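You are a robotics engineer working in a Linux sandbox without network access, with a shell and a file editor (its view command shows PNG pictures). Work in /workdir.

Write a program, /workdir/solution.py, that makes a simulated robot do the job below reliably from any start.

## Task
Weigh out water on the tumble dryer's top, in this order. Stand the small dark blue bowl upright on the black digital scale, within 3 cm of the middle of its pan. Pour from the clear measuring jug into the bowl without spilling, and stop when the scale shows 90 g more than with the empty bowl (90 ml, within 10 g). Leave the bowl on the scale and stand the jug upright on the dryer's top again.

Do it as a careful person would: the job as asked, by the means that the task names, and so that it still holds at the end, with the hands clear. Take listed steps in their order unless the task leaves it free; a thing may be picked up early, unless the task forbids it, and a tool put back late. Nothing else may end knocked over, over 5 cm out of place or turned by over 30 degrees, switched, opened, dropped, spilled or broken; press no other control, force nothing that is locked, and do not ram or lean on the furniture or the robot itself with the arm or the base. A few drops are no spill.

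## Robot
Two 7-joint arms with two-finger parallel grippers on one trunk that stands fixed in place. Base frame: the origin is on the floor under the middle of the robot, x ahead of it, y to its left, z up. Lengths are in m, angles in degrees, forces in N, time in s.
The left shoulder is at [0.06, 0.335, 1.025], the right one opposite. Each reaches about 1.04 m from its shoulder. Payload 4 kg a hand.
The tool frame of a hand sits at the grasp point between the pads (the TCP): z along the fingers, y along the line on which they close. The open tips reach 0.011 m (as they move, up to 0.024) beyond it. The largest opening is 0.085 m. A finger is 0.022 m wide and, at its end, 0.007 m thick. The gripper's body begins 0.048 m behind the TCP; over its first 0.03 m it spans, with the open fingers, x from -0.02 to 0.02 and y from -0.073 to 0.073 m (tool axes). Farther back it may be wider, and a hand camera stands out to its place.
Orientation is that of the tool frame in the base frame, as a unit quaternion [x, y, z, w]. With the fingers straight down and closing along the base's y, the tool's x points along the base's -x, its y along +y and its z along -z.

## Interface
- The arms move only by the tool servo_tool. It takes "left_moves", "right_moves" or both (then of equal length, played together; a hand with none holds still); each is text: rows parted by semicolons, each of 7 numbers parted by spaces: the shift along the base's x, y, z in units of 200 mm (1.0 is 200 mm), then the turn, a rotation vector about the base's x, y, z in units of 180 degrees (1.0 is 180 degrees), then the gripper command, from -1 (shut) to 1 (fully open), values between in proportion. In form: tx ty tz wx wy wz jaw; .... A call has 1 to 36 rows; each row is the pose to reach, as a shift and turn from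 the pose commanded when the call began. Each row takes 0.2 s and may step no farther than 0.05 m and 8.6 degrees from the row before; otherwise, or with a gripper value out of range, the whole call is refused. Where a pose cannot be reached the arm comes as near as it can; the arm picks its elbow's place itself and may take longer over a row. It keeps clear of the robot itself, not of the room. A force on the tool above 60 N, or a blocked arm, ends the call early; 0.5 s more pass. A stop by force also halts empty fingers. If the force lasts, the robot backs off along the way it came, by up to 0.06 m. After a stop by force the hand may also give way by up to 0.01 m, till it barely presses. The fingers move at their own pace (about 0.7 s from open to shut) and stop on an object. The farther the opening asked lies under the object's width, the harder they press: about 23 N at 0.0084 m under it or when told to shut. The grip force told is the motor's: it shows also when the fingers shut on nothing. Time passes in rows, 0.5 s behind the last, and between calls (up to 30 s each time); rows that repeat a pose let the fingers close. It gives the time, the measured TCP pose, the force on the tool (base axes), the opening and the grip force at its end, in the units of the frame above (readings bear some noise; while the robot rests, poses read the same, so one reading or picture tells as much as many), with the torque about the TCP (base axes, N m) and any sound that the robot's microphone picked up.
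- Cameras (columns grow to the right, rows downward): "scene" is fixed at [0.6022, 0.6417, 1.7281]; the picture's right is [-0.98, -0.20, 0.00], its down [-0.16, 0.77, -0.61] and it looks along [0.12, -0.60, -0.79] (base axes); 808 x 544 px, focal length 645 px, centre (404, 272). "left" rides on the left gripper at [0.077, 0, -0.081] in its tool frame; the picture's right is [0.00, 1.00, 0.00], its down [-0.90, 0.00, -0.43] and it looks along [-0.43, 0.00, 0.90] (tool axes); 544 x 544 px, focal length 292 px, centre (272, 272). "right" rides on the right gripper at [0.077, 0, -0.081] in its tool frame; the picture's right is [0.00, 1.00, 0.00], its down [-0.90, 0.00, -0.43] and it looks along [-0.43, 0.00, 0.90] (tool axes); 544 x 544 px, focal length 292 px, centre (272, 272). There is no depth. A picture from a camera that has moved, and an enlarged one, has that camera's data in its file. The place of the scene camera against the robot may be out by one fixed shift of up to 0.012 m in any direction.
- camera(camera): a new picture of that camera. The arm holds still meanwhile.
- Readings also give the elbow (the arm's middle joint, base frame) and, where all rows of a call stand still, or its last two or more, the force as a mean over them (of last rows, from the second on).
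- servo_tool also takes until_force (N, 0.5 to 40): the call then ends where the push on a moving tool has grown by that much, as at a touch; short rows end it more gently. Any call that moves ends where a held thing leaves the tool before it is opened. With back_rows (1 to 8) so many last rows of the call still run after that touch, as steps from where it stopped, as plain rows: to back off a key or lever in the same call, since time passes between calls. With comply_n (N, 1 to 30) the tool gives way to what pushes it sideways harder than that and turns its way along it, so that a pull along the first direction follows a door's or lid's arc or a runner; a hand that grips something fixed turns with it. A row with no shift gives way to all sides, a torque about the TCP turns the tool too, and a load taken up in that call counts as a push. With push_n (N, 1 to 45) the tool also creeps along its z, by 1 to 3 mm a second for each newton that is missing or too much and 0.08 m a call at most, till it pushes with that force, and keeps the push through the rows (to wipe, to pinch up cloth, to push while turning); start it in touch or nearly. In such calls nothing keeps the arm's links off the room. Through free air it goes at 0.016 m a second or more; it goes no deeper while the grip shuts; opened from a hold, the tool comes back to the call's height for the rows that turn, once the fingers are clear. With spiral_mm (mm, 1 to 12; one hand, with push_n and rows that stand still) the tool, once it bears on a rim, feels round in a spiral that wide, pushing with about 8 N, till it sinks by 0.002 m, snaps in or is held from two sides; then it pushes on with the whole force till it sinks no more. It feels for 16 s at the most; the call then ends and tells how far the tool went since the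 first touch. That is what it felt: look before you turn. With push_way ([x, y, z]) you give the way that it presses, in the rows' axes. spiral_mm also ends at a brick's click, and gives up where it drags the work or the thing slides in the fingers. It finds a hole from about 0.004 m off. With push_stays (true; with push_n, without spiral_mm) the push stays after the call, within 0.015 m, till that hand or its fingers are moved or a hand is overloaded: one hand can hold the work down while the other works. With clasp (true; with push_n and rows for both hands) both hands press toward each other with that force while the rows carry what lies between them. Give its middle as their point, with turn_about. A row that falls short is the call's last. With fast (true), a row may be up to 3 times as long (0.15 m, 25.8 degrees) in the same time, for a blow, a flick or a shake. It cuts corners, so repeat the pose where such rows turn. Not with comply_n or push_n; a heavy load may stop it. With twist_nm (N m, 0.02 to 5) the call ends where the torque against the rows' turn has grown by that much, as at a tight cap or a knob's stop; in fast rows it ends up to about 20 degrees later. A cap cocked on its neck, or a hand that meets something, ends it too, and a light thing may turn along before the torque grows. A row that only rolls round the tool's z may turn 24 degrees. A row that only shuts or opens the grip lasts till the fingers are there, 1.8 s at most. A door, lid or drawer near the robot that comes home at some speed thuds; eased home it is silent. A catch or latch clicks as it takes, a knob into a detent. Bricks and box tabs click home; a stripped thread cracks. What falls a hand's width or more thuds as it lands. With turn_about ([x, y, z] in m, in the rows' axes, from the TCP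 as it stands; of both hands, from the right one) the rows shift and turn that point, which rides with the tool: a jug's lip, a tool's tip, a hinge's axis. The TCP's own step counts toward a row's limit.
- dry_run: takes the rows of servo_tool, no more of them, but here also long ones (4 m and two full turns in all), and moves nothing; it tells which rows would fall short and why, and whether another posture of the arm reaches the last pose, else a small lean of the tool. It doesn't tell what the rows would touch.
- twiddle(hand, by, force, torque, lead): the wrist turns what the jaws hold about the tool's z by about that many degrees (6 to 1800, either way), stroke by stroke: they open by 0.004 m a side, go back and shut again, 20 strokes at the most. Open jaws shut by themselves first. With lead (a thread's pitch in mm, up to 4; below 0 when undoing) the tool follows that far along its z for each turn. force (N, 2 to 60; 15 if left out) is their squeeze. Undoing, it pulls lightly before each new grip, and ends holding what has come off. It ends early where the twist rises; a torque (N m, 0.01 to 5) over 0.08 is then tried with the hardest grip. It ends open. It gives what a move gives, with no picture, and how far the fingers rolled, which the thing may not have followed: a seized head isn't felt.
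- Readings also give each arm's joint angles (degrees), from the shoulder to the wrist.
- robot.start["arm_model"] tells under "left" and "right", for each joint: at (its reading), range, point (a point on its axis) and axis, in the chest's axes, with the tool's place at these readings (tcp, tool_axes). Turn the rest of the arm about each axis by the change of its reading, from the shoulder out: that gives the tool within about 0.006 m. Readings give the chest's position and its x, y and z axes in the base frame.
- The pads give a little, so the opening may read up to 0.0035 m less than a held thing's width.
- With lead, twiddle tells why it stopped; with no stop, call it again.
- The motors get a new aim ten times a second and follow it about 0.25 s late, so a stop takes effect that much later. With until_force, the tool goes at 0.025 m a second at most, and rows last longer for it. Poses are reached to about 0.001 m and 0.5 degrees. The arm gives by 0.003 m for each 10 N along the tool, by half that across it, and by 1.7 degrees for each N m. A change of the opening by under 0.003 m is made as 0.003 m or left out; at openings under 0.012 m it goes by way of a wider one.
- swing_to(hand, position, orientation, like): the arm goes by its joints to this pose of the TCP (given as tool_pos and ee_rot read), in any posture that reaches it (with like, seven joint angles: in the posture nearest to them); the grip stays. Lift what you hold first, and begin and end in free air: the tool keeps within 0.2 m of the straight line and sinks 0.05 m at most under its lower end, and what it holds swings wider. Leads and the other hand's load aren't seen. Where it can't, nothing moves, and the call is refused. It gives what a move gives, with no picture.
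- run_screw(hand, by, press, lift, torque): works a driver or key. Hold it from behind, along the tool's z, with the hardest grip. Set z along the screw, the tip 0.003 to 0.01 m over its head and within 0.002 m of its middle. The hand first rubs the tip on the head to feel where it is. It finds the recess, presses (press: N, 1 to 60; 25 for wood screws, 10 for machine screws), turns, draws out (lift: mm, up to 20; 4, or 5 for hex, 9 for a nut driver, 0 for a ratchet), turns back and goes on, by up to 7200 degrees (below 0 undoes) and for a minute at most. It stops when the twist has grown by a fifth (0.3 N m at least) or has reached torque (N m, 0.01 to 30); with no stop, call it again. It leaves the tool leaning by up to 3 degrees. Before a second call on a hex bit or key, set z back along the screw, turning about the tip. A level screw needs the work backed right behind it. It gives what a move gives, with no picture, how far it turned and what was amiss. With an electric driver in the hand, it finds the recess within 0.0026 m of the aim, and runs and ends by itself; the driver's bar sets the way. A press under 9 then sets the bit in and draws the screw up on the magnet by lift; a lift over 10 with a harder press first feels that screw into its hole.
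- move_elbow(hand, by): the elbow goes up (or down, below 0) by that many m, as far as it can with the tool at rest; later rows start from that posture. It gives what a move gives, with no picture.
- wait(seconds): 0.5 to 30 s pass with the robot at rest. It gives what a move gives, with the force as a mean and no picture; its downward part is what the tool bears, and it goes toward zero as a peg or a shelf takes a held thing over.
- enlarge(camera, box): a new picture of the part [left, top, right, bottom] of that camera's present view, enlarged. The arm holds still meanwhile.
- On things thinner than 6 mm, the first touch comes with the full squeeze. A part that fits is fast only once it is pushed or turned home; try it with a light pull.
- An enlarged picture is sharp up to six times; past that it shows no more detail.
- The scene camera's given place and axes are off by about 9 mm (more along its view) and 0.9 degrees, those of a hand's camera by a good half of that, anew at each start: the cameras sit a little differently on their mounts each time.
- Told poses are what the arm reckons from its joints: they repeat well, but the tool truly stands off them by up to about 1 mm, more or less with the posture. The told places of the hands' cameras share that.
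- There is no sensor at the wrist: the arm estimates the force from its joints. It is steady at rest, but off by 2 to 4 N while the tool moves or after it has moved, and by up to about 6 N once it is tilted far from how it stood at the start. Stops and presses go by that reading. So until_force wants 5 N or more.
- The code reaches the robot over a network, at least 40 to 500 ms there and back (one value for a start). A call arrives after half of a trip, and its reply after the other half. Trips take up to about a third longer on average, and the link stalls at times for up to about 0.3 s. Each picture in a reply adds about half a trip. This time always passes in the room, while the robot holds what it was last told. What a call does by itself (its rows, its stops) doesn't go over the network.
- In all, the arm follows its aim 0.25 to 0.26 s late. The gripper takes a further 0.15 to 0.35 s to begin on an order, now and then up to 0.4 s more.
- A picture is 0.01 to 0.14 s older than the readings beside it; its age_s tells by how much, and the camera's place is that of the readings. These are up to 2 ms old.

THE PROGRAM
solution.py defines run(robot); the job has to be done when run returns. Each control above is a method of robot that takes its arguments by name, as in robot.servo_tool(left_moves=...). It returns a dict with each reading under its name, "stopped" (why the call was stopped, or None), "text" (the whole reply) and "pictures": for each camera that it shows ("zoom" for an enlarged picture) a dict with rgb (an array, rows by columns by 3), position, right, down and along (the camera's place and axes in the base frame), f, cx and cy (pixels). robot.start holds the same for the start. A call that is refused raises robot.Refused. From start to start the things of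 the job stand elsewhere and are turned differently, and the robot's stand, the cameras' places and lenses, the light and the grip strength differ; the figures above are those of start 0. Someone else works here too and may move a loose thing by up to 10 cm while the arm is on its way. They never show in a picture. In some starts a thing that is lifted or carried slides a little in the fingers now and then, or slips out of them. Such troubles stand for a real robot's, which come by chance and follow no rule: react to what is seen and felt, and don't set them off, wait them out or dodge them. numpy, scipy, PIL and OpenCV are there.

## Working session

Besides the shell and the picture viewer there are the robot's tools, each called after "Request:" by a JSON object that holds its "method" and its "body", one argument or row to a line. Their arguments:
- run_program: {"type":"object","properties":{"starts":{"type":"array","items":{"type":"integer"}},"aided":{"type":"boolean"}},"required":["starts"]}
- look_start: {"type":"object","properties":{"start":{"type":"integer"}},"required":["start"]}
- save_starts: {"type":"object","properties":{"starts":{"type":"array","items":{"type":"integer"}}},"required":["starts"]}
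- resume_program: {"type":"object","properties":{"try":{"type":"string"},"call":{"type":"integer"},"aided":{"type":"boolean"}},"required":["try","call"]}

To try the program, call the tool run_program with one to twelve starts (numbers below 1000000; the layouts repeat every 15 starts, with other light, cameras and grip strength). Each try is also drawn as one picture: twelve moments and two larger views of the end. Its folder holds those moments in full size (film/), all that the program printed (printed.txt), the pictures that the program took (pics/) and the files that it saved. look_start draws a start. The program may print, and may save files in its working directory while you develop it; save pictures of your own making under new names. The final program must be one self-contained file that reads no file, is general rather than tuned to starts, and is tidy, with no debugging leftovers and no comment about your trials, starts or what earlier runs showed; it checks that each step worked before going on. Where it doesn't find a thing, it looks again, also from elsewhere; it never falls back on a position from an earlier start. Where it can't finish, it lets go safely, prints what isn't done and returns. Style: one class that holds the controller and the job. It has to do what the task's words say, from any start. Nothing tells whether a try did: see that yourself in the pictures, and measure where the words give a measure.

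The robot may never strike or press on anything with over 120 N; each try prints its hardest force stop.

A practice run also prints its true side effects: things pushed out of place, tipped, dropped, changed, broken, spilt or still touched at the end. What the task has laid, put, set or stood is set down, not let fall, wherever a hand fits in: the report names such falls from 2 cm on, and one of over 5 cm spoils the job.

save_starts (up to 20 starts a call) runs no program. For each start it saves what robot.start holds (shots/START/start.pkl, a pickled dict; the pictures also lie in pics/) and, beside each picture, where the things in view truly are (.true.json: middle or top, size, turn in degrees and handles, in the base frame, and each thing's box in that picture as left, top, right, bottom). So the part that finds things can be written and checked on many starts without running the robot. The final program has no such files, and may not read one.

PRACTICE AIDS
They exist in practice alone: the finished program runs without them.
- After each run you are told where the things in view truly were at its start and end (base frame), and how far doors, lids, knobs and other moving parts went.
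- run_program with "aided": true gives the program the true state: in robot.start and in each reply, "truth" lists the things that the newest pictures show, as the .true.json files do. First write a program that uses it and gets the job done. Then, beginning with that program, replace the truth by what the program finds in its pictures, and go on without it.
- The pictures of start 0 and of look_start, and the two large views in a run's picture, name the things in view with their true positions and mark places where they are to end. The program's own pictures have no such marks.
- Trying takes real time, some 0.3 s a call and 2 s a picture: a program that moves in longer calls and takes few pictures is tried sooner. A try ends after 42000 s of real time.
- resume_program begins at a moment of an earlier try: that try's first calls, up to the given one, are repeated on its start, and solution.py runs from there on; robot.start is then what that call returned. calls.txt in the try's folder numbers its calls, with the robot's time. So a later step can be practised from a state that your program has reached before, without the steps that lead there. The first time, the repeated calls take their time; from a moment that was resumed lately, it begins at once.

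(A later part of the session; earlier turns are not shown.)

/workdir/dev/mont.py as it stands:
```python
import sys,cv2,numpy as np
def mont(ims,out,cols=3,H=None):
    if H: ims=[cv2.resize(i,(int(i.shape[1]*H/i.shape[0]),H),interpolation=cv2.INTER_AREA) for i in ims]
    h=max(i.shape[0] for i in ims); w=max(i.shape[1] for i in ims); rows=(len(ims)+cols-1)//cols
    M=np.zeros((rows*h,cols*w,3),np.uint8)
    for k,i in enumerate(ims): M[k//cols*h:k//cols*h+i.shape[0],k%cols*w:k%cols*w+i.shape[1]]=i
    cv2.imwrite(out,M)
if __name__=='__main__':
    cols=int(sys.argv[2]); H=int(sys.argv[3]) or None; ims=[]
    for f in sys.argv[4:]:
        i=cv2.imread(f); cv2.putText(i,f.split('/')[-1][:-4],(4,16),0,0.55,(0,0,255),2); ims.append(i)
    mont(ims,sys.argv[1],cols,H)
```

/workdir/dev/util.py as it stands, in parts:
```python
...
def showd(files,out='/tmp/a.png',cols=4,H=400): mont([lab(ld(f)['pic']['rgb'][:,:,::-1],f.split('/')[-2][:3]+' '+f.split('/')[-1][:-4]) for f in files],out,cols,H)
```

View /tmp/a.png

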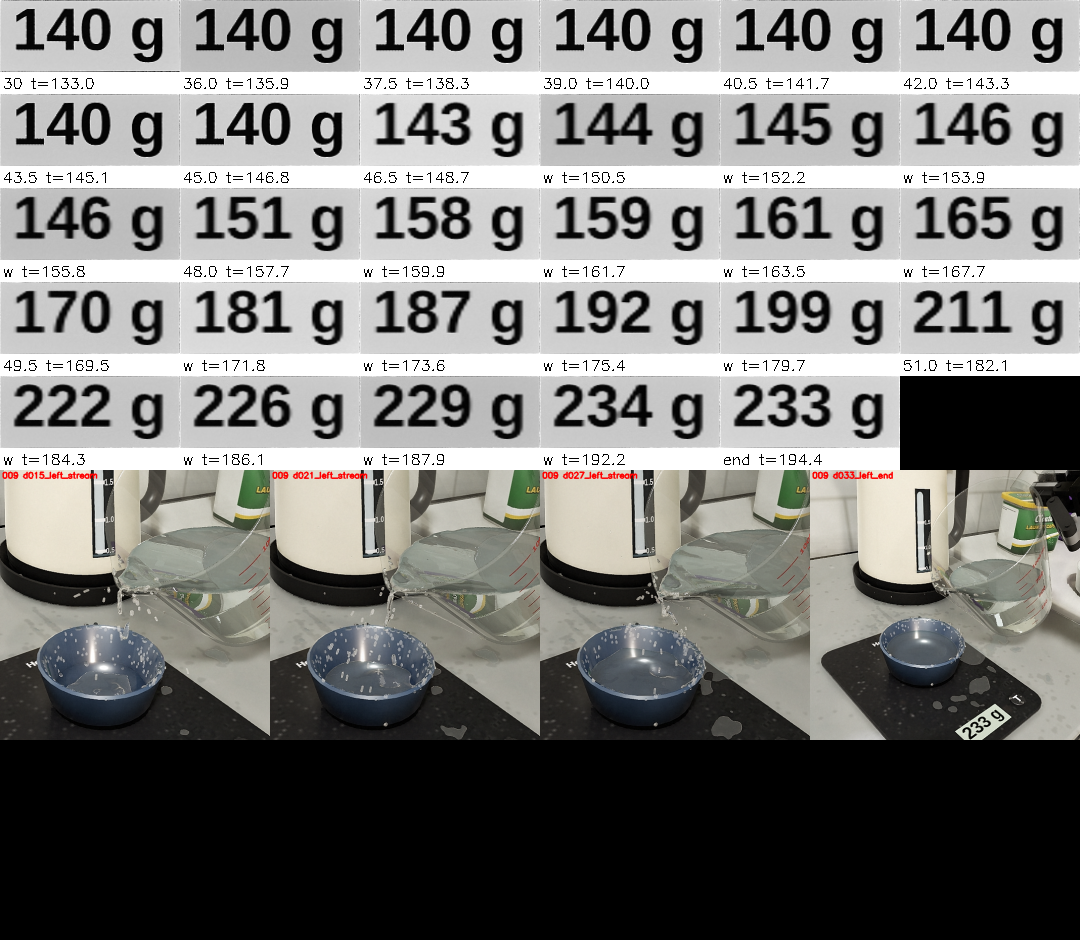

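```bash
cd /workdir; ls -la . dev runs; cat dev/a1lib.py; cat dev/p1.py; nproc; free -g
```

```text
.:
total 44
drwxr-xr-x  7 agent agent  4096 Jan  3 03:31 .
drwxr-xr-x 22 root  root   4096 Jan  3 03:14 ..
drwxr-xr-x  2 agent agent  4096 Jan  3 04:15 dev
drwxr-xr-x  2 agent agent  4096 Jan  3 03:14 pics
drwxr-xr-x 10 agent agent  4096 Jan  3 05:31 runs
drwxr-xr-x 17 agent agent  4096 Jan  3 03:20 shots
-rw-r--r--  1 agent agent 12815 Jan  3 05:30 solution.py
drwxr-xr-x  3 agent agent  4096 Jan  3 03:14 start0

dev:
total 68
drwxr-xr-x 2 agent agent  4096 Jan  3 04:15 .
drwxr-xr-x 7 agent agent  4096 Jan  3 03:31 ..
-rw-r--r-- 1 agent agent 10611 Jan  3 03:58 a1.py
-rw-r--r-- 1 agent agent 10576 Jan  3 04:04 a1lib.py
-rw-r--r-- 1 agent agent  3032 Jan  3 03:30 base.py
-rw-r--r-- 1 agent agent   962 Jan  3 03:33 e1.py
-rw-r--r-- 1 agent agent  1318 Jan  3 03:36 e2.py
-rw-r--r-- 1 agent agent  1864 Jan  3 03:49 e3.py
-rw-r--r-- 1 agent agent  2163 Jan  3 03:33 kin.py
-rw-r--r-- 1 agent agent   674 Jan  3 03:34 mont.py
-rw-r--r-- 1 agent agent  2239 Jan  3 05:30 p1.py
-rw-r--r-- 1 agent agent   735 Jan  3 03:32 t1.py
-rw-r--r-- 1 agent agent  1843 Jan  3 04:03 util.py

runs:
total 40
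drwxr-xr-x 10 agent agent 4096 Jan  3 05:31 .
drwxr-xr-x  7 agent agent 4096 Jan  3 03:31 ..
drwxr-xr-x  4 agent agent 4096 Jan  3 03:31 002_start5
drwxr-xr-x  4 agent agent 4096 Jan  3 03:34 003_start5
drwxr-xr-x  4 agent agent 4096 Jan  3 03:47 004_start6
drwxr-xr-x  4 agent agent 4096 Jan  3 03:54 005_start14
drwxr-xr-x  4 agent agent 4096 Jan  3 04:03 006_start11
drwxr-xr-x  3 agent agent 4096 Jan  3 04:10 007_start11
drwxr-xr-x  4 agent agent 4096 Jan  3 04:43 008_start11
drwxr-xr-x  4 agent agent 4096 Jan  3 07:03 009_start11
import pickle
import numpy as np, cv2
from scipy.spatial.transform import Rotation
UP=np.array([0.,0.,1.]); TOP=0.85; PAN=0.868
def unit(v):
    v=np.asarray(v,float); return v/np.linalg.norm(v)
def heading(deg): return np.array([np.cos(np.radians(deg)),np.sin(np.radians(deg)),0.])
def azimuth(v): return np.degrees(np.arctan2(v[1],v[0]))
def wrap(d): return (d+180)%360-180
def turn(axis,deg): return Rotation.from_rotvec(unit(axis)*np.radians(deg)).as_matrix()
def frame(z,x):
    z=unit(z); x=np.asarray(x,float); x=unit(x-z*(x@z)); return np.column_stack([x,np.cross(z,x),z])
def pose(p,R=np.eye(3)):
    T=np.eye(4); T[:3,:3]=R; T[:3,3]=p; return T
def moved(T,d): return pose(d)@T
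def inv(T): return np.linalg.inv(T)
def project(pic,P):
    d=np.asarray(P,float)-pic['position']; z=d@np.asarray(pic['along'])
    return np.stack([pic['cx']+pic['f']*(d@np.asarray(pic['right']))/z,pic['cy']+pic['f']*(d@np.asarray(pic['down']))/z],-1)
SH={'left':np.array([.06,.335,1.025]),'right':np.array([.06,-.335,1.025])}
CAM=pose([0.077,0,-0.081],frame([-0.43,0,0.90],[1,0,0]))
class W:
    def __init__(s,robot):
        s.robot=robot; s.state=robot.start; s.aim={h:s.tool(h) for h in SH}; s.gap={h:s.state[h+'_finger_gap'] for h in SH}; s.known={}; s.n=0; s.learn(robot.start)
    def learn(s,r):
        for t in r.get('truth',[]): s.known[t['name']]=t
    def tool(s,h): return pose(s.state[h+'_tool_pos'],Rotation.from_quat(s.state[h+'_ee_rot']).as_matrix())
    def show(s,h,tag=''):
        l=s.state; T=s.tool(h); e=Rotation.from_matrix(T[:3,:3]@s.aim[h][:3,:3].T).as_rotvec(degrees=True)
        print(tag,'t',l['clock'],l[h+'_tool_pos'],'err',np.round((T[:3,3]-s.aim[h][:3,3])*1000,1),np.round(e,2),'F',l[h+'_wrist_force'],'M',l[h+'_moment'],'gap',l[h+'_finger_gap'],'q',np.round(l[h+'_joint angles']).astype(int),l['stopped'] or '')
    def text(s,h,poses):
        T0=s.aim[h]; jaw=np.clip(s.gap[h]/0.085*2-1,-1,1)
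        return ';'.join(' '.join('%.6f'%v for v in np.r_[(T[:3,3]-T0[:3,3])/0.2,Rotation.from_matrix(T[:3,:3]@T0[:3,:3].T).as_rotvec()/np.pi,jaw]) for T in poses)
    def steps(s,A,goals,speed,spin):
        out=[]
        for B in goals:
            rv=Rotation.from_matrix(B[:3,:3]@A[:3,:3].T).as_rotvec(); d=B[:3,3]-A[:3,3]
            n=max(1,int(np.ceil(max(np.linalg.norm(d)/speed,np.degrees(np.linalg.norm(rv))/spin)*5-1e-6)))
            out+=[pose(A[:3,3]+d*k/n,Rotation.from_rotvec(rv*k/n).as_matrix()@A[:3,:3]) for k in range(1,n+1)]; A=B
        return out
    def move(s,h,*goals,speed=0.15,spin=30,gap=None,hold=0,**kw):
        if gap is not None: s.gap[h]=gap
        rows=s.steps(s.aim[h],goals or [s.aim[h]],speed,spin); rows+=rows[-1:]*hold
        for i in range(0,len(rows),36):
            s.state=s.robot.servo_tool(**{h+'_moves':s.text(h,rows[i:i+36])},**kw); s.aim[h]=rows[i:i+36][-1]
            if s.state['stopped']: print('STOP',s.state['stopped']); s.aim[h]=s.tool(h); return False
        return True
    def dry(s,h,*goals):
        r=s.robot.dry_run(**{h+'_moves':s.text(h,goals)}); print('dry',{k:v for k,v in r.items() if k!='truth'})
    def swing(s,h,T,like):
        s.state=s.robot.swing_to(hand=h,position=T[:3,3].tolist(),orientation=Rotation.from_matrix(T[:3,:3]).as_quat().tolist(),like=like); s.aim[h]=T; s.show(h,'swing')
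    def shot(s,cam,tag,at=None,radius=0.1):
        if at is None: r=s.robot.camera(camera=cam); pic=r['pictures'][cam]
        else:
            base=s.robot.start['pictures'][cam]
            if cam!='scene':
                C=s.tool(cam)@CAM; base=dict(base,position=C[:3,3],right=C[:3,1],down=-C[:3,0],along=C[:3,2])
            u,v=project(base,at); w=base['f']*radius/np.linalg.norm(at-base['position']); H,Wd=base['rgb'].shape[:2]
            r=s.robot.enlarge(camera=cam,box=[int(np.clip(u-w,0,Wd-20)),int(np.clip(v-w,0,H-20)),int(np.clip(u+w,20,Wd)),int(np.clip(v+w,20,H))]); pic=r['pictures']['zoom']
        s.learn(r); s.n+=1
        pickle.dump(dict(pic=dict(pic,rgb=cv2.imencode('.png',pic['rgb'])[1]),cam=cam,tag=tag,truth=dict(s.known),tool=None if cam=='scene' else s.tool(cam),gap=s.state.get(cam+'_finger_gap')),open('d%03d_%s_%s.pkl'%(s.n,cam,tag),'wb'))
        return pic
    def view(s,eye,target,top=(1,0,0)): return pose(eye,frame(np.subtract(target,eye),top))@inv(CAM)
    def reach(s,h,T): return np.linalg.norm(T[:3,3]-0.3095*T[:3,2]-SH[h])
    def jug(s):
        t=s.known['water jug']; o=np.array(t['centre'])-0.0135*heading(t['yaw']); o[2]=TOP; print('jug',t['centre'],t['yaw'],t['tilt']); return pose(o,turn(UP,t['yaw']))
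    def pinch(s,foot,az,radius,height,taper,lean,overlap):
        u=heading(az); d=-np.cos(np.radians(taper))*UP-np.sin(np.radians(taper))*u; t=np.cross(UP,u); l=np.radians(lean)
        z=np.cos(l)*d+np.sin(l)*t; x=np.sign(lean)*(np.cos(l)*t-np.sin(l)*d)
        return pose(foot+u*radius+UP*height+d*overlap/2*np.cos(l)+(overlap/2-0.023)*z,frame(z,x))
    def bowl_step(s):
        h='left'; s.swing(h,s.view([0.62,0.15,1.29],[0.62,0.15,TOP]),[15,15,-15,80,15,60,-35]); s.shot(h,'over')
        B=np.array(s.known['lather bowl']['centre']); B[2]=TOP; P=np.array(s.known['powder scale pan']['top'])
        s.shot(h,'bowl',B+UP*0.04,0.08); s.shot(h,'scale',P-[0.018,0,0],0.15)
        best=None
        for lean in (20,30,40,50,58):
          for sg in (1,-1):
            for az in range(0,360,5):
                G=s.pinch(B,az,0.041,0.043,14,sg*lean,0.022)
                off=abs(wrap(azimuth(G[:3,2])-azimuth(B-SH[h])))
                r=max(s.reach(h,G),s.reach(h,moved(G,UP*0.07)))
                c=lean+off*0.3+max(0,r-0.70)*1500+(5 if G[1,3]<B[1] else 0)
                if best is None or c<best[0]: best=(c,G,lean*sg,az,r)
        G=best[1]; print('bowl grip',best[2:])
        D=moved(G,P-B)
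        s.dry(h,moved(G,UP*0.08),G,moved(G,UP*0.035),moved(D,UP*0.017),D)
        s.move(h,moved(G,UP*0.08),gap=0.036); s.show(h,'hover'); s.shot(h,'bowlhover')
        s.move(h,G,speed=0.06); s.show(h,'at'); s.move(h,gap=0,hold=3); s.show(h,'shut'); s.shot(h,'bowlshut'); print(s.known['lather bowl'])
        s.move(h,moved(G,UP*0.035),speed=0.05); s.show(h,'lift'); s.shot(h,'bowllift'); print(s.known['lather bowl'])
        s.move(h,moved(D,UP*0.017),speed=0.1); s.show(h,'over'); s.shot(h,'bowlover'); print(s.known['lather bowl'])
        s.move(h,moved(D,UP*0.0005),speed=0.02); s.show(h,'down')
        s.move(h,gap=0.03,hold=3); s.move(h,moved(D,UP*0.07),speed=0.08); s.show(h,'up'); s.shot(h,'bowlleft');print(s.known['lather bowl'])
        s.move(h,s.view(P+[-0.09,0.10,0.33],P+[-0.07,0.0,0]),gap=0.085); s.show(h,'read'); s.shot(h,'placed'); s.shot(h,'bowlon',P+UP*0.04,0.08); s.shot(h,'lcd',P-[0.104,0,0],0.045)
        s.P=P; s.B=np.array(s.known['lather bowl']['centre']); s.B[2]=PAN
        s.move(h,s.view(P+[-0.12,0.24,0.30],P+[-0.10,0.0,0])); s.show(h,'read')
    def look_jug(s,first=False):
        h='right'
        if first:
            s.swing(h,s.view([0.62,-0.2,1.30],[0.62,-0.2,TOP]),[15,12,-3,85,11,54,-22]); s.shot(h,'over')
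        else: s.shot('scene','all')
        J=s.jug(); o=J[:3,3]
        s.move(h,s.view(o+[-0.10,-0.02,0.40],o+[-0.05,0,0.1]),gap=0.085); s.show(h,'look'); s.shot(h,'jugwide'); s.shot(h,'jug',o+UP*0.1,0.125); s.shot('scene','jug',o+UP*0.07,0.125)
        return s.jug()
    def turn_jug(s,J,spot):
        h='right'; o=J[:3,3]; H=azimuth(J[:3,0]); best=None
        for goal in (-80,-65,-95):
          for delta in (wrap(goal-H),wrap(goal-H)-360*np.sign(wrap(goal-H))):
            for frac in (1,0.75,0.5):
              for lean in (15,-15,25,-25,35,-35):
                for a in list(range(50,126,15))+list(range(-50,-126,-15)):
                    G=inv(J)@s.pinch(o,H+a,0.058,0.145,4,lean,0.03)
                    path=[pose(o+(spot-o)*k,turn(UP,H+delta*frac*k))@G for k in np.linspace(0,1,9)]
                    r=max(s.reach(h,moved(T,UP*0.05)) for T in path); off=max(abs(wrap(azimuth(T[:3,2])-10)) for T in path)
                    c=abs(delta)*0.1+(1-frac)*100+abs(lean)*0.3+max(0,r-0.70)*2000+max(0,off-60)*0.5+max(0,off-100)*5+abs(goal+80)*0.3
                    if best is None or c<best[0]: best=(c,path,delta,frac,lean,a,r,off)
        path=best[1]; print('turn',best[2:])
        s.dry(h,moved(path[0],UP*0.06),path[0],*[moved(T,UP*0.015) for T in path],path[-1],moved(path[-1],UP*0.06))
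        s.move(h,moved(path[0],UP*0.07),gap=0.036); s.show(h,'hover'); s.shot(h,'rimhover')
        s.move(h,path[0],speed=0.06); s.move(h,gap=0,hold=3); s.show(h,'shut'); s.shot(h,'rimshut'); s.jug()
        s.move(h,moved(path[0],UP*0.015),speed=0.02,hold=2); s.show(h,'lift'); s.shot(h,'rimlift'); s.jug()
        s.move(h,*[moved(T,UP*0.015) for T in path[1:]],speed=0.05,spin=25); s.show(h,'turned'); s.shot(h,'rimturned'); s.jug()
        s.move(h,path[-1],speed=0.02); s.show(h,'down'); s.move(h,gap=0.03,hold=3); s.move(h,moved(path[-1],UP*0.07),speed=0.08)
    def take_jug(s,J):
        h='right'; pitch=np.radians(15); z=np.array([0,np.cos(pitch),-np.sin(pitch)])
        G=J@pose(np.array([0.095,0,0.100])-0.010*z,frame(z,UP)); pre=moved(G,-G[:3,2]*0.09)
        s.move(h,s.view([0.55,-0.3,1.25],[0.65,-0.3,TOP]))
        s.swing(h,pose([pre[0,3]-0.03,pre[1,3],1.10],pre[:3,:3]),[-15,50,-30,110,-3,-63,28])
        s.move(h,pre,gap=0.028); s.show(h,'pre'); s.shot(h,'handlepre')
        s.move(h,G,speed=0.05); s.show(h,'at'); s.shot(h,'handleat'); s.jug()
        s.move(h,gap=0,hold=3); s.show(h,'shut'); s.shot(h,'handleshut'); J=s.jug()
        s.G=inv(J)@G; s.J0=J
        s.move(h,moved(G,UP*0.025),speed=0.02,hold=2); s.show(h,'lift'); s.shot(h,'handlelift'); s.jug()
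    def pour_pose(s,tilt):
        P=90; R=turn(heading(P+90),tilt-3)@turn(UP,P+180); Rt=turn(heading(P+90),tilt)@turn(UP,P+180); lip=np.array([-0.073,0,0.145])
        z=np.interp(tilt,[0,25,35,45,60],[1.02,0.995,0.977,0.962,0.945]); back=np.interp(tilt,[0,25],[0.05,0.015])
        L=s.B-heading(P)*back; L[2]=z
        grip=L-Rt@lip+Rt@s.G[:3,3]
        return pose(grip,R@s.G[:3,:3])
    def pour(s):
        h='right'; lcd=s.P-[0.104,0,0]
        s.move(h,s.pour_pose(3),speed=0.06); s.show(h,'carry'); s.shot('left','held'); s.jug()
        s.move(h,*[s.pour_pose(t) for t in range(5,31,5)],speed=0.06,spin=10); s.show(h,'30'); s.shot('left','held'); s.shot('scene','held',s.B+[0,-0.06,0.08],0.16); s.jug()
    def run(s):
        s.bowl_step()
        J=s.look_jug(True); spot=s.P+[-0.05,-0.21,0]; spot[2]=TOP
        for k in range(3):
            if -115<azimuth(J[:3,0])<-45: break
            s.turn_jug(J,spot); J=s.look_jug()
        s.take_jug(J); s.pour()
def lcd_crop(pic,lcd):
    X,Y=np.meshgrid(np.linspace(0.05,-0.05,300),np.linspace(0.03,-0.03,180)); uv=project(pic,lcd+np.stack([Y,X,0*X],-1)).astype(np.float32)
    g=cv2.remap(cv2.cvtColor(pic['rgb'],cv2.COLOR_RGB2GRAY),uv[...,0],uv[...,1],cv2.INTER_LINEAR)
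    m=(g>0.5*(np.percentile(g,10)+np.percentile(g[70:110,90:210],85))).astype(np.uint8)
    cs=[c for c in cv2.findContours(m,cv2.RETR_EXTERNAL,cv2.CHAIN_APPROX_NONE)[0] if cv2.pointPolygonTest(cv2.convexHull(c),(150,90),False)>=0]
    c=max(cs,key=cv2.contourArea)[:,0].astype(np.float32); q=np.array([c[np.argmax(c@d)] for d in ([-1,-1],[1,-1],[1,1],[-1,1])])
    return cv2.warpPerspective(g,cv2.getPerspectiveTransform(q,np.float32([[0,0],[179,0],[179,71],[0,71]])),(180,72))
def run(robot):
    robot.start['pictures'].update(robot.camera(camera='left')['pictures'])
    s=W(robot); h='right'
    s.P=np.array([0.768,0.07,0.868]); s.B=np.array([0.768,0.069,PAN]); pitch=np.radians(15); z=np.array([0,np.cos(pitch),-np.sin(pitch)])
    s.G=pose(np.array([0.095,0,0.100])-0.010*z,frame(z,UP)); s.aim[h]=s.pour_pose(30); s.gap[h]=0; lcd=s.P-[0.104,0,0]
    s.move('left',s.view(s.P+[-0.20,0.16,0.22],s.P+[-0.06,-0.02,0.0],top=(1,-0.8,1)))
    crops=[]
    def rd(tag):
        c=lcd_crop(s.shot('left','lcd',lcd,0.05),lcd); crops.append(np.vstack([c,cv2.putText(np.full((22,180),255,np.uint8),'%s t=%.1f'%(tag,s.state['clock']),(2,16),0,0.5,0,1)])); return cv2.GaussianBlur(c,(0,0),2).astype(float)[6:-6,6:-6]
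    ref=rd('30'); t=34.5
    while t<60:
        t+=1.5; s.move(h,s.pour_pose(t),spin=4); s.show(h,'tilt %.1f'%t)
        d=(np.abs(rd('%.1f'%t)-ref)>70).sum(); print('diff',d)
        if d>15: break
    for k in range(4):
        s.state=robot.wait(seconds=0.5); rd('w')
    for j in range(3):
        t+=1.5; s.move(h,s.pour_pose(t),spin=4); s.show(h,'tilt %.1f'%t); rd('%.1f'%t); s.shot('left','stream',s.B+[0,-0.03,0.07],0.1)
        for k in range(4):
            s.state=robot.wait(seconds=0.5 if k<3 else 3); rd('w')
    s.move(h,s.pour_pose(t-8),spin=15); rd('end'); s.shot('left','end',s.B+[0,-0.03,0.07],0.15)
    while len(crops)%6: crops.append(crops[0]*0)
    cv2.imwrite('crops.png',np.vstack([np.hstack(crops[i:i+6]) for i in range(0,len(crops),6)]))
2
               total        used        free      shared  buff/cache   available
Mem:               3           0           3           0           0           3
Swap:              0           0           0
```

```bash
cd /workdir; cat dev/util.py; ls -l --time-style=full-iso runs/008*/ runs/009*/ | head -120; cat runs/009*/printed.txt
```

```text
import json,glob,os,cv2,numpy as np
from mont import mont
np.set_printoptions(precision=4,suppress=True,linewidth=200)
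def load(path):
    path=path[:-4] if path.endswith('.png') else path
    d=json.load(open(path+'.json')); d={k:(np.array(v) if isinstance(v,list) else v) for k,v in d.items()}
    d['rgb']=cv2.imread(path+'.png')[:,:,::-1].copy(); return d
def project(pic,P):
    d=np.asarray(P,float)-pic['position']; z=d@np.asarray(pic['along'])
    return np.stack([pic['cx']+pic['f']*(d@np.asarray(pic['right']))/z,pic['cy']+pic['f']*(d@np.asarray(pic['down']))/z],-1)
def rect(pic,o,ex,ey,xr,yr,s=4000,grid=0.01):
    xs=np.arange(xr[0],xr[1],1/s); ys=np.arange(yr[1],yr[0],-1/s); X,Y=np.meshgrid(xs,ys)
    uv=project(pic,np.asarray(o)+X[...,None]*np.asarray(ex)+Y[...,None]*np.asarray(ey)).astype(np.float32)
    im=cv2.remap(pic['rgb'],uv[...,0],uv[...,1],cv2.INTER_CUBIC)[:,:,::-1].copy()
    if grid:
        for x in np.arange(np.ceil(xr[0]/grid),xr[1]/grid):
            for y in np.arange(np.ceil(yr[0]/grid),yr[1]/grid):
                cv2.circle(im,(int(round((x*grid-xr[0])*s)),int(round((yr[1]-y*grid)*s))),1,(0,0,255) if x%5 or y%5 else (0,255,255),-1)
            if x%2==0: cv2.putText(im,'%d'%round(x*grid*1000),(int((x*grid-xr[0])*s)-10,12),0,0.4,(255,0,0),1)
        for y in np.arange(np.ceil(yr[0]/grid),yr[1]/grid): cv2.putText(im,'%d'%round(y*grid*1000),(0,int((yr[1]-y*grid)*s)+4),0,0.4,(255,0,0),1)
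    return im
import pickle
def ld(f):
    d=pickle.load(open(f,'rb')); d['pic']['rgb']=cv2.imdecode(d['pic']['rgb'],1); d['file']=f; return d
def lab(im,t):
    im=np.ascontiguousarray(im); cv2.putText(im,t,(4,16),0,0.55,(0,0,255),2); return im
def showd(files,out='/tmp/a.png',cols=4,H=400): mont([lab(ld(f)['pic']['rgb'][:,:,::-1],f.split('/')[-2][:3]+' '+f.split('/')[-1][:-4]) for f in files],out,cols,H)
runs/008_start11/:
total 12144
-rw-r--r-- 1 agent agent    2555 1970-01-01 00:00:00.000000000 +0000 calls.txt
-rw-r--r-- 1 agent agent  355563 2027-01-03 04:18:06.363645678 +0000 d001_left_lcd30.pkl
-rw-r--r-- 1 agent agent  490122 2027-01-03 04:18:07.617371308 +0000 d002_left_wide.pkl
-rw-r--r-- 1 agent agent  353922 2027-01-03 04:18:34.334620272 +0000 d003_left_lcd31.5.pkl
-rw-r--r-- 1 agent agent  357050 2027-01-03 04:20:28.795773473 +0000 d004_left_lcdw.pkl
-rw-r--r-- 1 agent agent  356618 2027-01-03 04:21:31.672766828 +0000 d005_left_lcdw.pkl
-rw-r--r-- 1 agent agent  354157 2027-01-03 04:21:35.819630540 +0000 d006_left_lcdw.pkl
-rw-r--r-- 1 agent agent  356257 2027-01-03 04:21:39.487791969 +0000 d007_left_lcdw.pkl
-rw-r--r-- 1 agent agent  357131 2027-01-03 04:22:52.033284632 +0000 d008_left_lcd33.0.pkl
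-rw-r--r-- 1 agent agent  430965 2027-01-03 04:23:26.082552913 +0000 d009_left_stream.pkl
-rw-r--r-- 1 agent agent  354183 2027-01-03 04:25:25.354474810 +0000 d010_left_lcdw.pkl
-rw-r--r-- 1 agent agent  353448 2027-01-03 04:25:53.505190621 +0000 d011_left_lcdw.pkl
-rw-r--r-- 1 agent agent  354511 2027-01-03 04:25:56.799744443 +0000 d012_left_lcdw.pkl
-rw-r--r-- 1 agent agent  355731 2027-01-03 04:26:00.175558619 +0000 d013_left_lcdw.pkl
-rw-r--r-- 1 agent agent  354795 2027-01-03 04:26:07.652529864 +0000 d014_left_lcdw.pkl
-rw-r--r-- 1 agent agent  355626 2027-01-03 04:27:04.879357701 +0000 d015_left_lcd34.5.pkl
-rw-r--r-- 1 agent agent  432671 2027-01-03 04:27:30.854909220 +0000 d016_left_stream.pkl
-rw-r--r-- 1 agent agent  356216 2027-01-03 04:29:23.584978485 +0000 d017_left_lcdw.pkl
-rw-r--r-- 1 agent agent  356188 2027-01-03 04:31:08.132308792 +0000 d018_left_lcdw.pkl
-rw-r--r-- 1 agent agent  355068 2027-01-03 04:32:50.515588807 +0000 d019_left_lcdw.pkl
-rw-r--r-- 1 agent agent  355065 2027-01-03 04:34:43.917657880 +0000 d020_left_lcdw.pkl
-rw-r--r-- 1 agent agent  355293 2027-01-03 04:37:45.651164721 +0000 d021_left_lcdw.pkl
-rw-r--r-- 1 agent agent  356216 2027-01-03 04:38:48.031092060 +0000 d022_left_lcd36.0.pkl
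-rw-r--r-- 1 agent agent  434973 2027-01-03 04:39:16.723799418 +0000 d023_left_stream.pkl
-rw-r--r-- 1 agent agent  355613 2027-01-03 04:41:01.878826131 +0000 d024_left_lcdw.pkl
-rw-r--r-- 1 agent agent  356865 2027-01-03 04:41:11.219691608 +0000 d025_left_lcdw.pkl
-rw-r--r-- 1 agent agent  355968 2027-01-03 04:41:14.845981811 +0000 d026_left_lcdw.pkl
-rw-r--r-- 1 agent agent  355843 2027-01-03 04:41:18.585788322 +0000 d027_left_lcdw.pkl
-rw-r--r-- 1 agent agent  355433 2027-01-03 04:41:26.240085739 +0000 d028_left_lcdw.pkl
-rw-r--r-- 1 agent agent  355099 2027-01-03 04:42:39.831582141 +0000 d029_left_lcdend.pkl
-rw-r--r-- 1 agent agent  449203 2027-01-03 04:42:40.919614746 +0000 d030_left_end.pkl
drwxr-xr-x 2 agent agent    4096 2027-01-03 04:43:06.262869259 +0000 film
-rw-r--r-- 1 agent agent 1232306 1970-01-01 00:00:00.000000000 +0000 film.png
drwxr-xr-x 2 agent agent    4096 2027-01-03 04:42:40.898578488 +0000 pics
-rw-r--r-- 1 agent agent     801 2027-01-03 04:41:25.055302325 +0000 printed.txt
-rw-r--r-- 1 agent agent   12143 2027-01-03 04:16:14.027480020 +0000 solution.py

runs/009_start11/:
total 13780
-rw-r--r-- 1 agent agent    2726 1970-01-01 00:00:00.000000000 +0000 calls.txt
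-rw-r--r-- 1 agent agent  207438 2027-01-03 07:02:42.536800328 +0000 crops.png
-rw-r--r-- 1 agent agent  355561 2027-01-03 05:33:08.643556314 +0000 d001_left_lcd.pkl
-rw-r--r-- 1 agent agent  352693 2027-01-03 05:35:20.145808952 +0000 d002_left_lcd.pkl
-rw-r--r-- 1 agent agent  355305 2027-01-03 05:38:03.067288895 +0000 d003_left_lcd.pkl
-rw-r--r-- 1 agent agent  355295 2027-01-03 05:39:55.449266107 +0000 d004_left_lcd.pkl
-rw-r--r-- 1 agent agent  354642 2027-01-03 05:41:45.751778319 +0000 d005_left_lcd.pkl
-rw-r--r-- 1 agent agent  355284 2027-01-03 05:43:52.039532457 +0000 d006_left_lcd.pkl
-rw-r--r-- 1 agent agent  354534 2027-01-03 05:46:04.829324232 +0000 d007_left_lcd.pkl
-rw-r--r-- 1 agent agent  355636 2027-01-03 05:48:24.323976764 +0000 d008_left_lcd.pkl
-rw-r--r-- 1 agent agent  365318 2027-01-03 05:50:33.928146583 +0000 d009_left_lcd.pkl
-rw-r--r-- 1 agent agent  361533 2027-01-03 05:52:52.630330740 +0000 d010_left_lcd.pkl
-rw-r--r-- 1 agent agent  365456 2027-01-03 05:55:14.644221157 +0000 d011_left_lcd.pkl
-rw-r--r-- 1 agent agent  368197 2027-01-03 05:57:46.256782875 +0000 d012_left_lcd.pkl
-rw-r--r-- 1 agent agent  366625 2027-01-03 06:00:23.781710335 +0000 d013_left_lcd.pkl
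-rw-r--r-- 1 agent agent  368620 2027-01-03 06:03:03.603805357 +0000 d014_left_lcd.pkl
-rw-r--r-- 1 agent agent  459856 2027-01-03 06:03:46.066459224 +0000 d015_left_stream.pkl
-rw-r--r-- 1 agent agent  374810 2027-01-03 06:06:29.219543251 +0000 d016_left_lcd.pkl
-rw-r--r-- 1 agent agent  375238 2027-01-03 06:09:16.021213172 +0000 d017_left_lcd.pkl
-rw-r--r-- 1 agent agent  373111 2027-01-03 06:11:52.503785210 +0000 d018_left_lcd.pkl
-rw-r--r-- 1 agent agent  373572 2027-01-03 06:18:34.032574522 +0000 d019_left_lcd.pkl
-rw-r--r-- 1 agent agent  373830 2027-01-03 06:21:29.720772790 +0000 d020_left_lcd.pkl
-rw-r--r-- 1 agent agent  460559 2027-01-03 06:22:31.725285599 +0000 d021_left_stream.pkl
-rw-r--r-- 1 agent agent  376584 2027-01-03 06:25:35.115127612 +0000 d022_left_lcd.pkl
-rw-r--r-- 1 agent agent  374945 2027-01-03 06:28:30.028735376 +0000 d023_left_lcd.pkl
-rw-r--r-- 1 agent agent  375642 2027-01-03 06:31:21.333220286 +0000 d024_left_lcd.pkl
-rw-r--r-- 1 agent agent  381639 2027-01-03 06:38:11.549520914 +0000 d025_left_lcd.pkl
-rw-r--r-- 1 agent agent  377159 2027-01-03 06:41:41.851160841 +0000 d026_left_lcd.pkl
-rw-r--r-- 1 agent agent  457013 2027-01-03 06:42:24.303921285 +0000 d027_left_stream.pkl
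-rw-r--r-- 1 agent agent  377071 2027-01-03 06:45:24.881233398 +0000 d028_left_lcd.pkl
-rw-r--r-- 1 agent agent  378719 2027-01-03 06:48:31.320271857 +0000 d029_left_lcd.pkl
-rw-r--r-- 1 agent agent  377487 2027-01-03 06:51:38.586539780 +0000 d030_left_lcd.pkl
-rw-r--r-- 1 agent agent  380479 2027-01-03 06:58:51.100849162 +0000 d031_left_lcd.pkl
-rw-r--r-- 1 agent agent  382429 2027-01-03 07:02:15.113884886 +0000 d032_left_lcd.pkl
-rw-r--r-- 1 agent agent  473088 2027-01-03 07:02:42.535290095 +0000 d033_left_end.pkl
drwxr-xr-x 2 agent agent    4096 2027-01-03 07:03:29.306509418 +0000 film
-rw-r--r-- 1 agent agent 1259686 1970-01-01 00:00:00.000000000 +0000 film.png
drwxr-xr-x 2 agent agent    4096 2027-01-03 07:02:42.508344483 +0000 pics
-rw-r--r-- 1 agent agent    1917 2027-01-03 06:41:15.600290254 +0000 printed.txt
-rw-r--r-- 1 agent agent   12815 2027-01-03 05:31:17.929005398 +0000 solution.py
tilt 36.0 t 135.9 [0.7586, -0.1063, 1.0392] err [ 0.3  0.5 -0.7] [ 0.12 -0.11 -0.03] F [0.2, 1.3, -5.1] M [-0.46, 0.4, -0.2] gap 0.0099 q [ 21  43 -20  98 -55 -60  76] 
diff 0
tilt 37.5 t 138.3 [0.7584, -0.1039, 1.0409] err [ 0.1  1.2 -1. ] [ 0.05 -0.11  0.  ] F [0.6, 0.2, -4.2] M [-0.43, 0.57, -0.07] gap 0.0099 q [ 22  43 -20  97 -56 -60  78] 
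diff 0
tilt 39.0 t 140.0 [0.7587, -0.102, 1.0437] err [ 0.4  1.3 -0.1] [ 0.1  -0.15 -0.05] F [-0.3, 1.3, -4.9] M [-0.41, 0.5, -0.3] gap 0.0099 q [ 22  43 -19  97 -56 -61  80] 
diff 0
tilt 40.5 t 141.7 [0.7585, -0.1008, 1.0452] err [ 0.2  0.5 -0.4] [ 0.23 -0.18 -0.03] F [0.1, 1.4, -5.3] M [-0.4, 0.39, -0.26] gap 0.0099 q [ 23  43 -19  97 -57 -61  81] 
diff 0
tilt 42.0 t 143.3 [0.7585, -0.0984, 1.0474] err [0.2 0.8 0. ] [-0.09 -0.19 -0.04] F [-0.2, 0.2, -4.9] M [-0.3, 0.37, -0.08] gap 0.0099 q [ 24  43 -18  96 -58 -61  83] 
diff 0
tilt 43.5 t 145.1 [0.7589, -0.0961, 1.0498] err [0.6 1.  0.7] [-0.16 -0.18 -0.01] F [-0.6, 0.2, -6.9] M [-0.35, 0.1, -0.05] gap 0.0099 q [ 24  43 -18  95 -58 -62  85] 
diff 0
tilt 45.0 t 146.8 [0.7584, -0.0936, 1.0506] err [ 0.1  1.2 -0.2] [ 0.37  0.1  -0.08] F [-0.7, 1.1, -6.9] M [-0.31, 0.08, -0.21] gap 0.0099 q [ 25  43 -18  95 -59 -61  87] 
diff 0
tilt 46.5 t 148.7 [0.7587, -0.0914, 1.0526] err [ 0.4  1.  -0.4] [0.23 0.14 0.04] F [1.6, 1.0, -5.5] M [-0.32, 0.4, -0.21] gap 0.0099 q [ 25  43 -17  94 -60 -62  89] 
diff 314
tilt 48.0 t 157.7 [0.759, -0.0891, 1.0551] err [0.7 0.8 0. ] [0.16 0.15 0.06] F [-1.1, 0.8, -4.7] M [-0.32, 0.43, -0.16] gap 0.0099 q [ 26  43 -17  94 -60 -62  91] 
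tilt 49.5 t 169.5 [0.758, -0.0862, 1.0571] err [-0.3  1.2 -0. ] [ 0.29  0.11 -0.01] F [0.2, 0.7, -5.6] M [-0.24, 0.24, -0.11] gap 0.0099 q [ 27  43 -17  94 -61 -62  92] 
tilt 51.0 t 182.1 [0.7587, -0.0837, 1.0584] err [ 0.4  1.  -0.7] [-0.14 -0.14  0.  ] F [0.3, 1.0, -6.7] M [-0.27, 0.1, -0.24] gap 0.0099 q [ 27  44 -17  93 -61 -63  94] 
```

```bash
cd /workdir/dev; cat mont.py; ls -l --time-style=full-iso ../runs/006*/ | tail -12; python3 -c "
from util import *
showd(['../runs/009_start11/'+f for f in ['d015_left_stream.pkl','d021_left_stream.pkl','d027_left_stream.pkl','d033_left_end.pkl']],'/tmp/a.png',2,640)"; cat ../runs/009*/calls.txt | tail -30; ls ../runs/009*/film
```

```text
import sys,cv2,numpy as np
def mont(ims,out,cols=3,H=None):
    if H: ims=[cv2.resize(i,(int(i.shape[1]*H/i.shape[0]),H),interpolation=cv2.INTER_AREA) for i in ims]
    h=max(i.shape[0] for i in ims); w=max(i.shape[1] for i in ims); rows=(len(ims)+cols-1)//cols
    M=np.zeros((rows*h,cols*w,3),np.uint8)
    for k,i in enumerate(ims): M[k//cols*h:k//cols*h+i.shape[0],k%cols*w:k%cols*w+i.shape[1]]=i
    cv2.imwrite(out,M)
if __name__=='__main__':
    cols=int(sys.argv[2]); H=int(sys.argv[3]) or None; ims=[]
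    for f in sys.argv[4:]:
        i=cv2.imread(f); cv2.putText(i,f.split('/')[-1][:-4],(4,16),0,0.55,(0,0,255),2); ims.append(i)
    mont(ims,sys.argv[1],cols,H)
-rw-r--r-- 1 agent agent  452047 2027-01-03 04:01:44.733369084 +0000 d032_right_handlepre.pkl
-rw-r--r-- 1 agent agent  452122 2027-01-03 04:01:49.565540649 +0000 d033_right_handleat.pkl
-rw-r--r-- 1 agent agent  437755 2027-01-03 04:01:54.307625019 +0000 d034_right_handleshut.pkl
-rw-r--r-- 1 agent agent  436767 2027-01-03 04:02:00.857481765 +0000 d035_right_handlelift.pkl
-rw-r--r-- 1 agent agent  475781 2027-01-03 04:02:07.386938544 +0000 d036_left_held.pkl
-rw-r--r-- 1 agent agent  472631 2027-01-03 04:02:57.204322709 +0000 d037_left_held.pkl
-rw-r--r-- 1 agent agent  661632 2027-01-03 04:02:58.665153647 +0000 d038_scene_held.pkl
drwxr-xr-x 2 agent agent    4096 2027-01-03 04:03:29.694970788 +0000 film
-rw-r--r-- 1 agent agent 1593035 1970-01-01 00:00:00.000000000 +0000 film.png
drwxr-xr-x 2 agent agent    4096 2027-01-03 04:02:58.634878349 +0000 pics
-rw-r--r-- 1 agent agent    6794 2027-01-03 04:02:58.665153647 +0000 printed.txt
-rw-r--r-- 1 agent agent   10611 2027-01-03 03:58:31.921193480 +0000 solution.py
112 162.0 s enlarge
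113 163.5 s wait
114 163.8 s enlarge
115 167.7 s wait
116 168.1 s enlarge
117 169.5 s servo_tool
118 169.8 s enlarge
119 170.4 s enlarge
120 171.8 s wait
121 172.1 s enlarge
122 173.6 s wait
123 173.9 s enlarge
124 175.4 s wait
125 175.7 s enlarge
126 179.7 s wait
127 180.0 s enlarge
128 182.1 s servo_tool
129 182.4 s enlarge
130 182.8 s enlarge
131 184.3 s wait
132 184.6 s enlarge
133 186.1 s wait
134 186.4 s enlarge
135 187.9 s wait
136 188.2 s enlarge
137 192.2 s wait
138 192.5 s enlarge
139 194.4 s servo_tool
140 194.7 s enlarge
141 195.2 s enlarge
00_125s.png
01_133s.png
02_133s.png
03_140s.png
04_149s.png
05_158s.png
06_158s.png
07_168s.png
08_180s.png
09_192s.png
10_192s.png
11_195s.png
```

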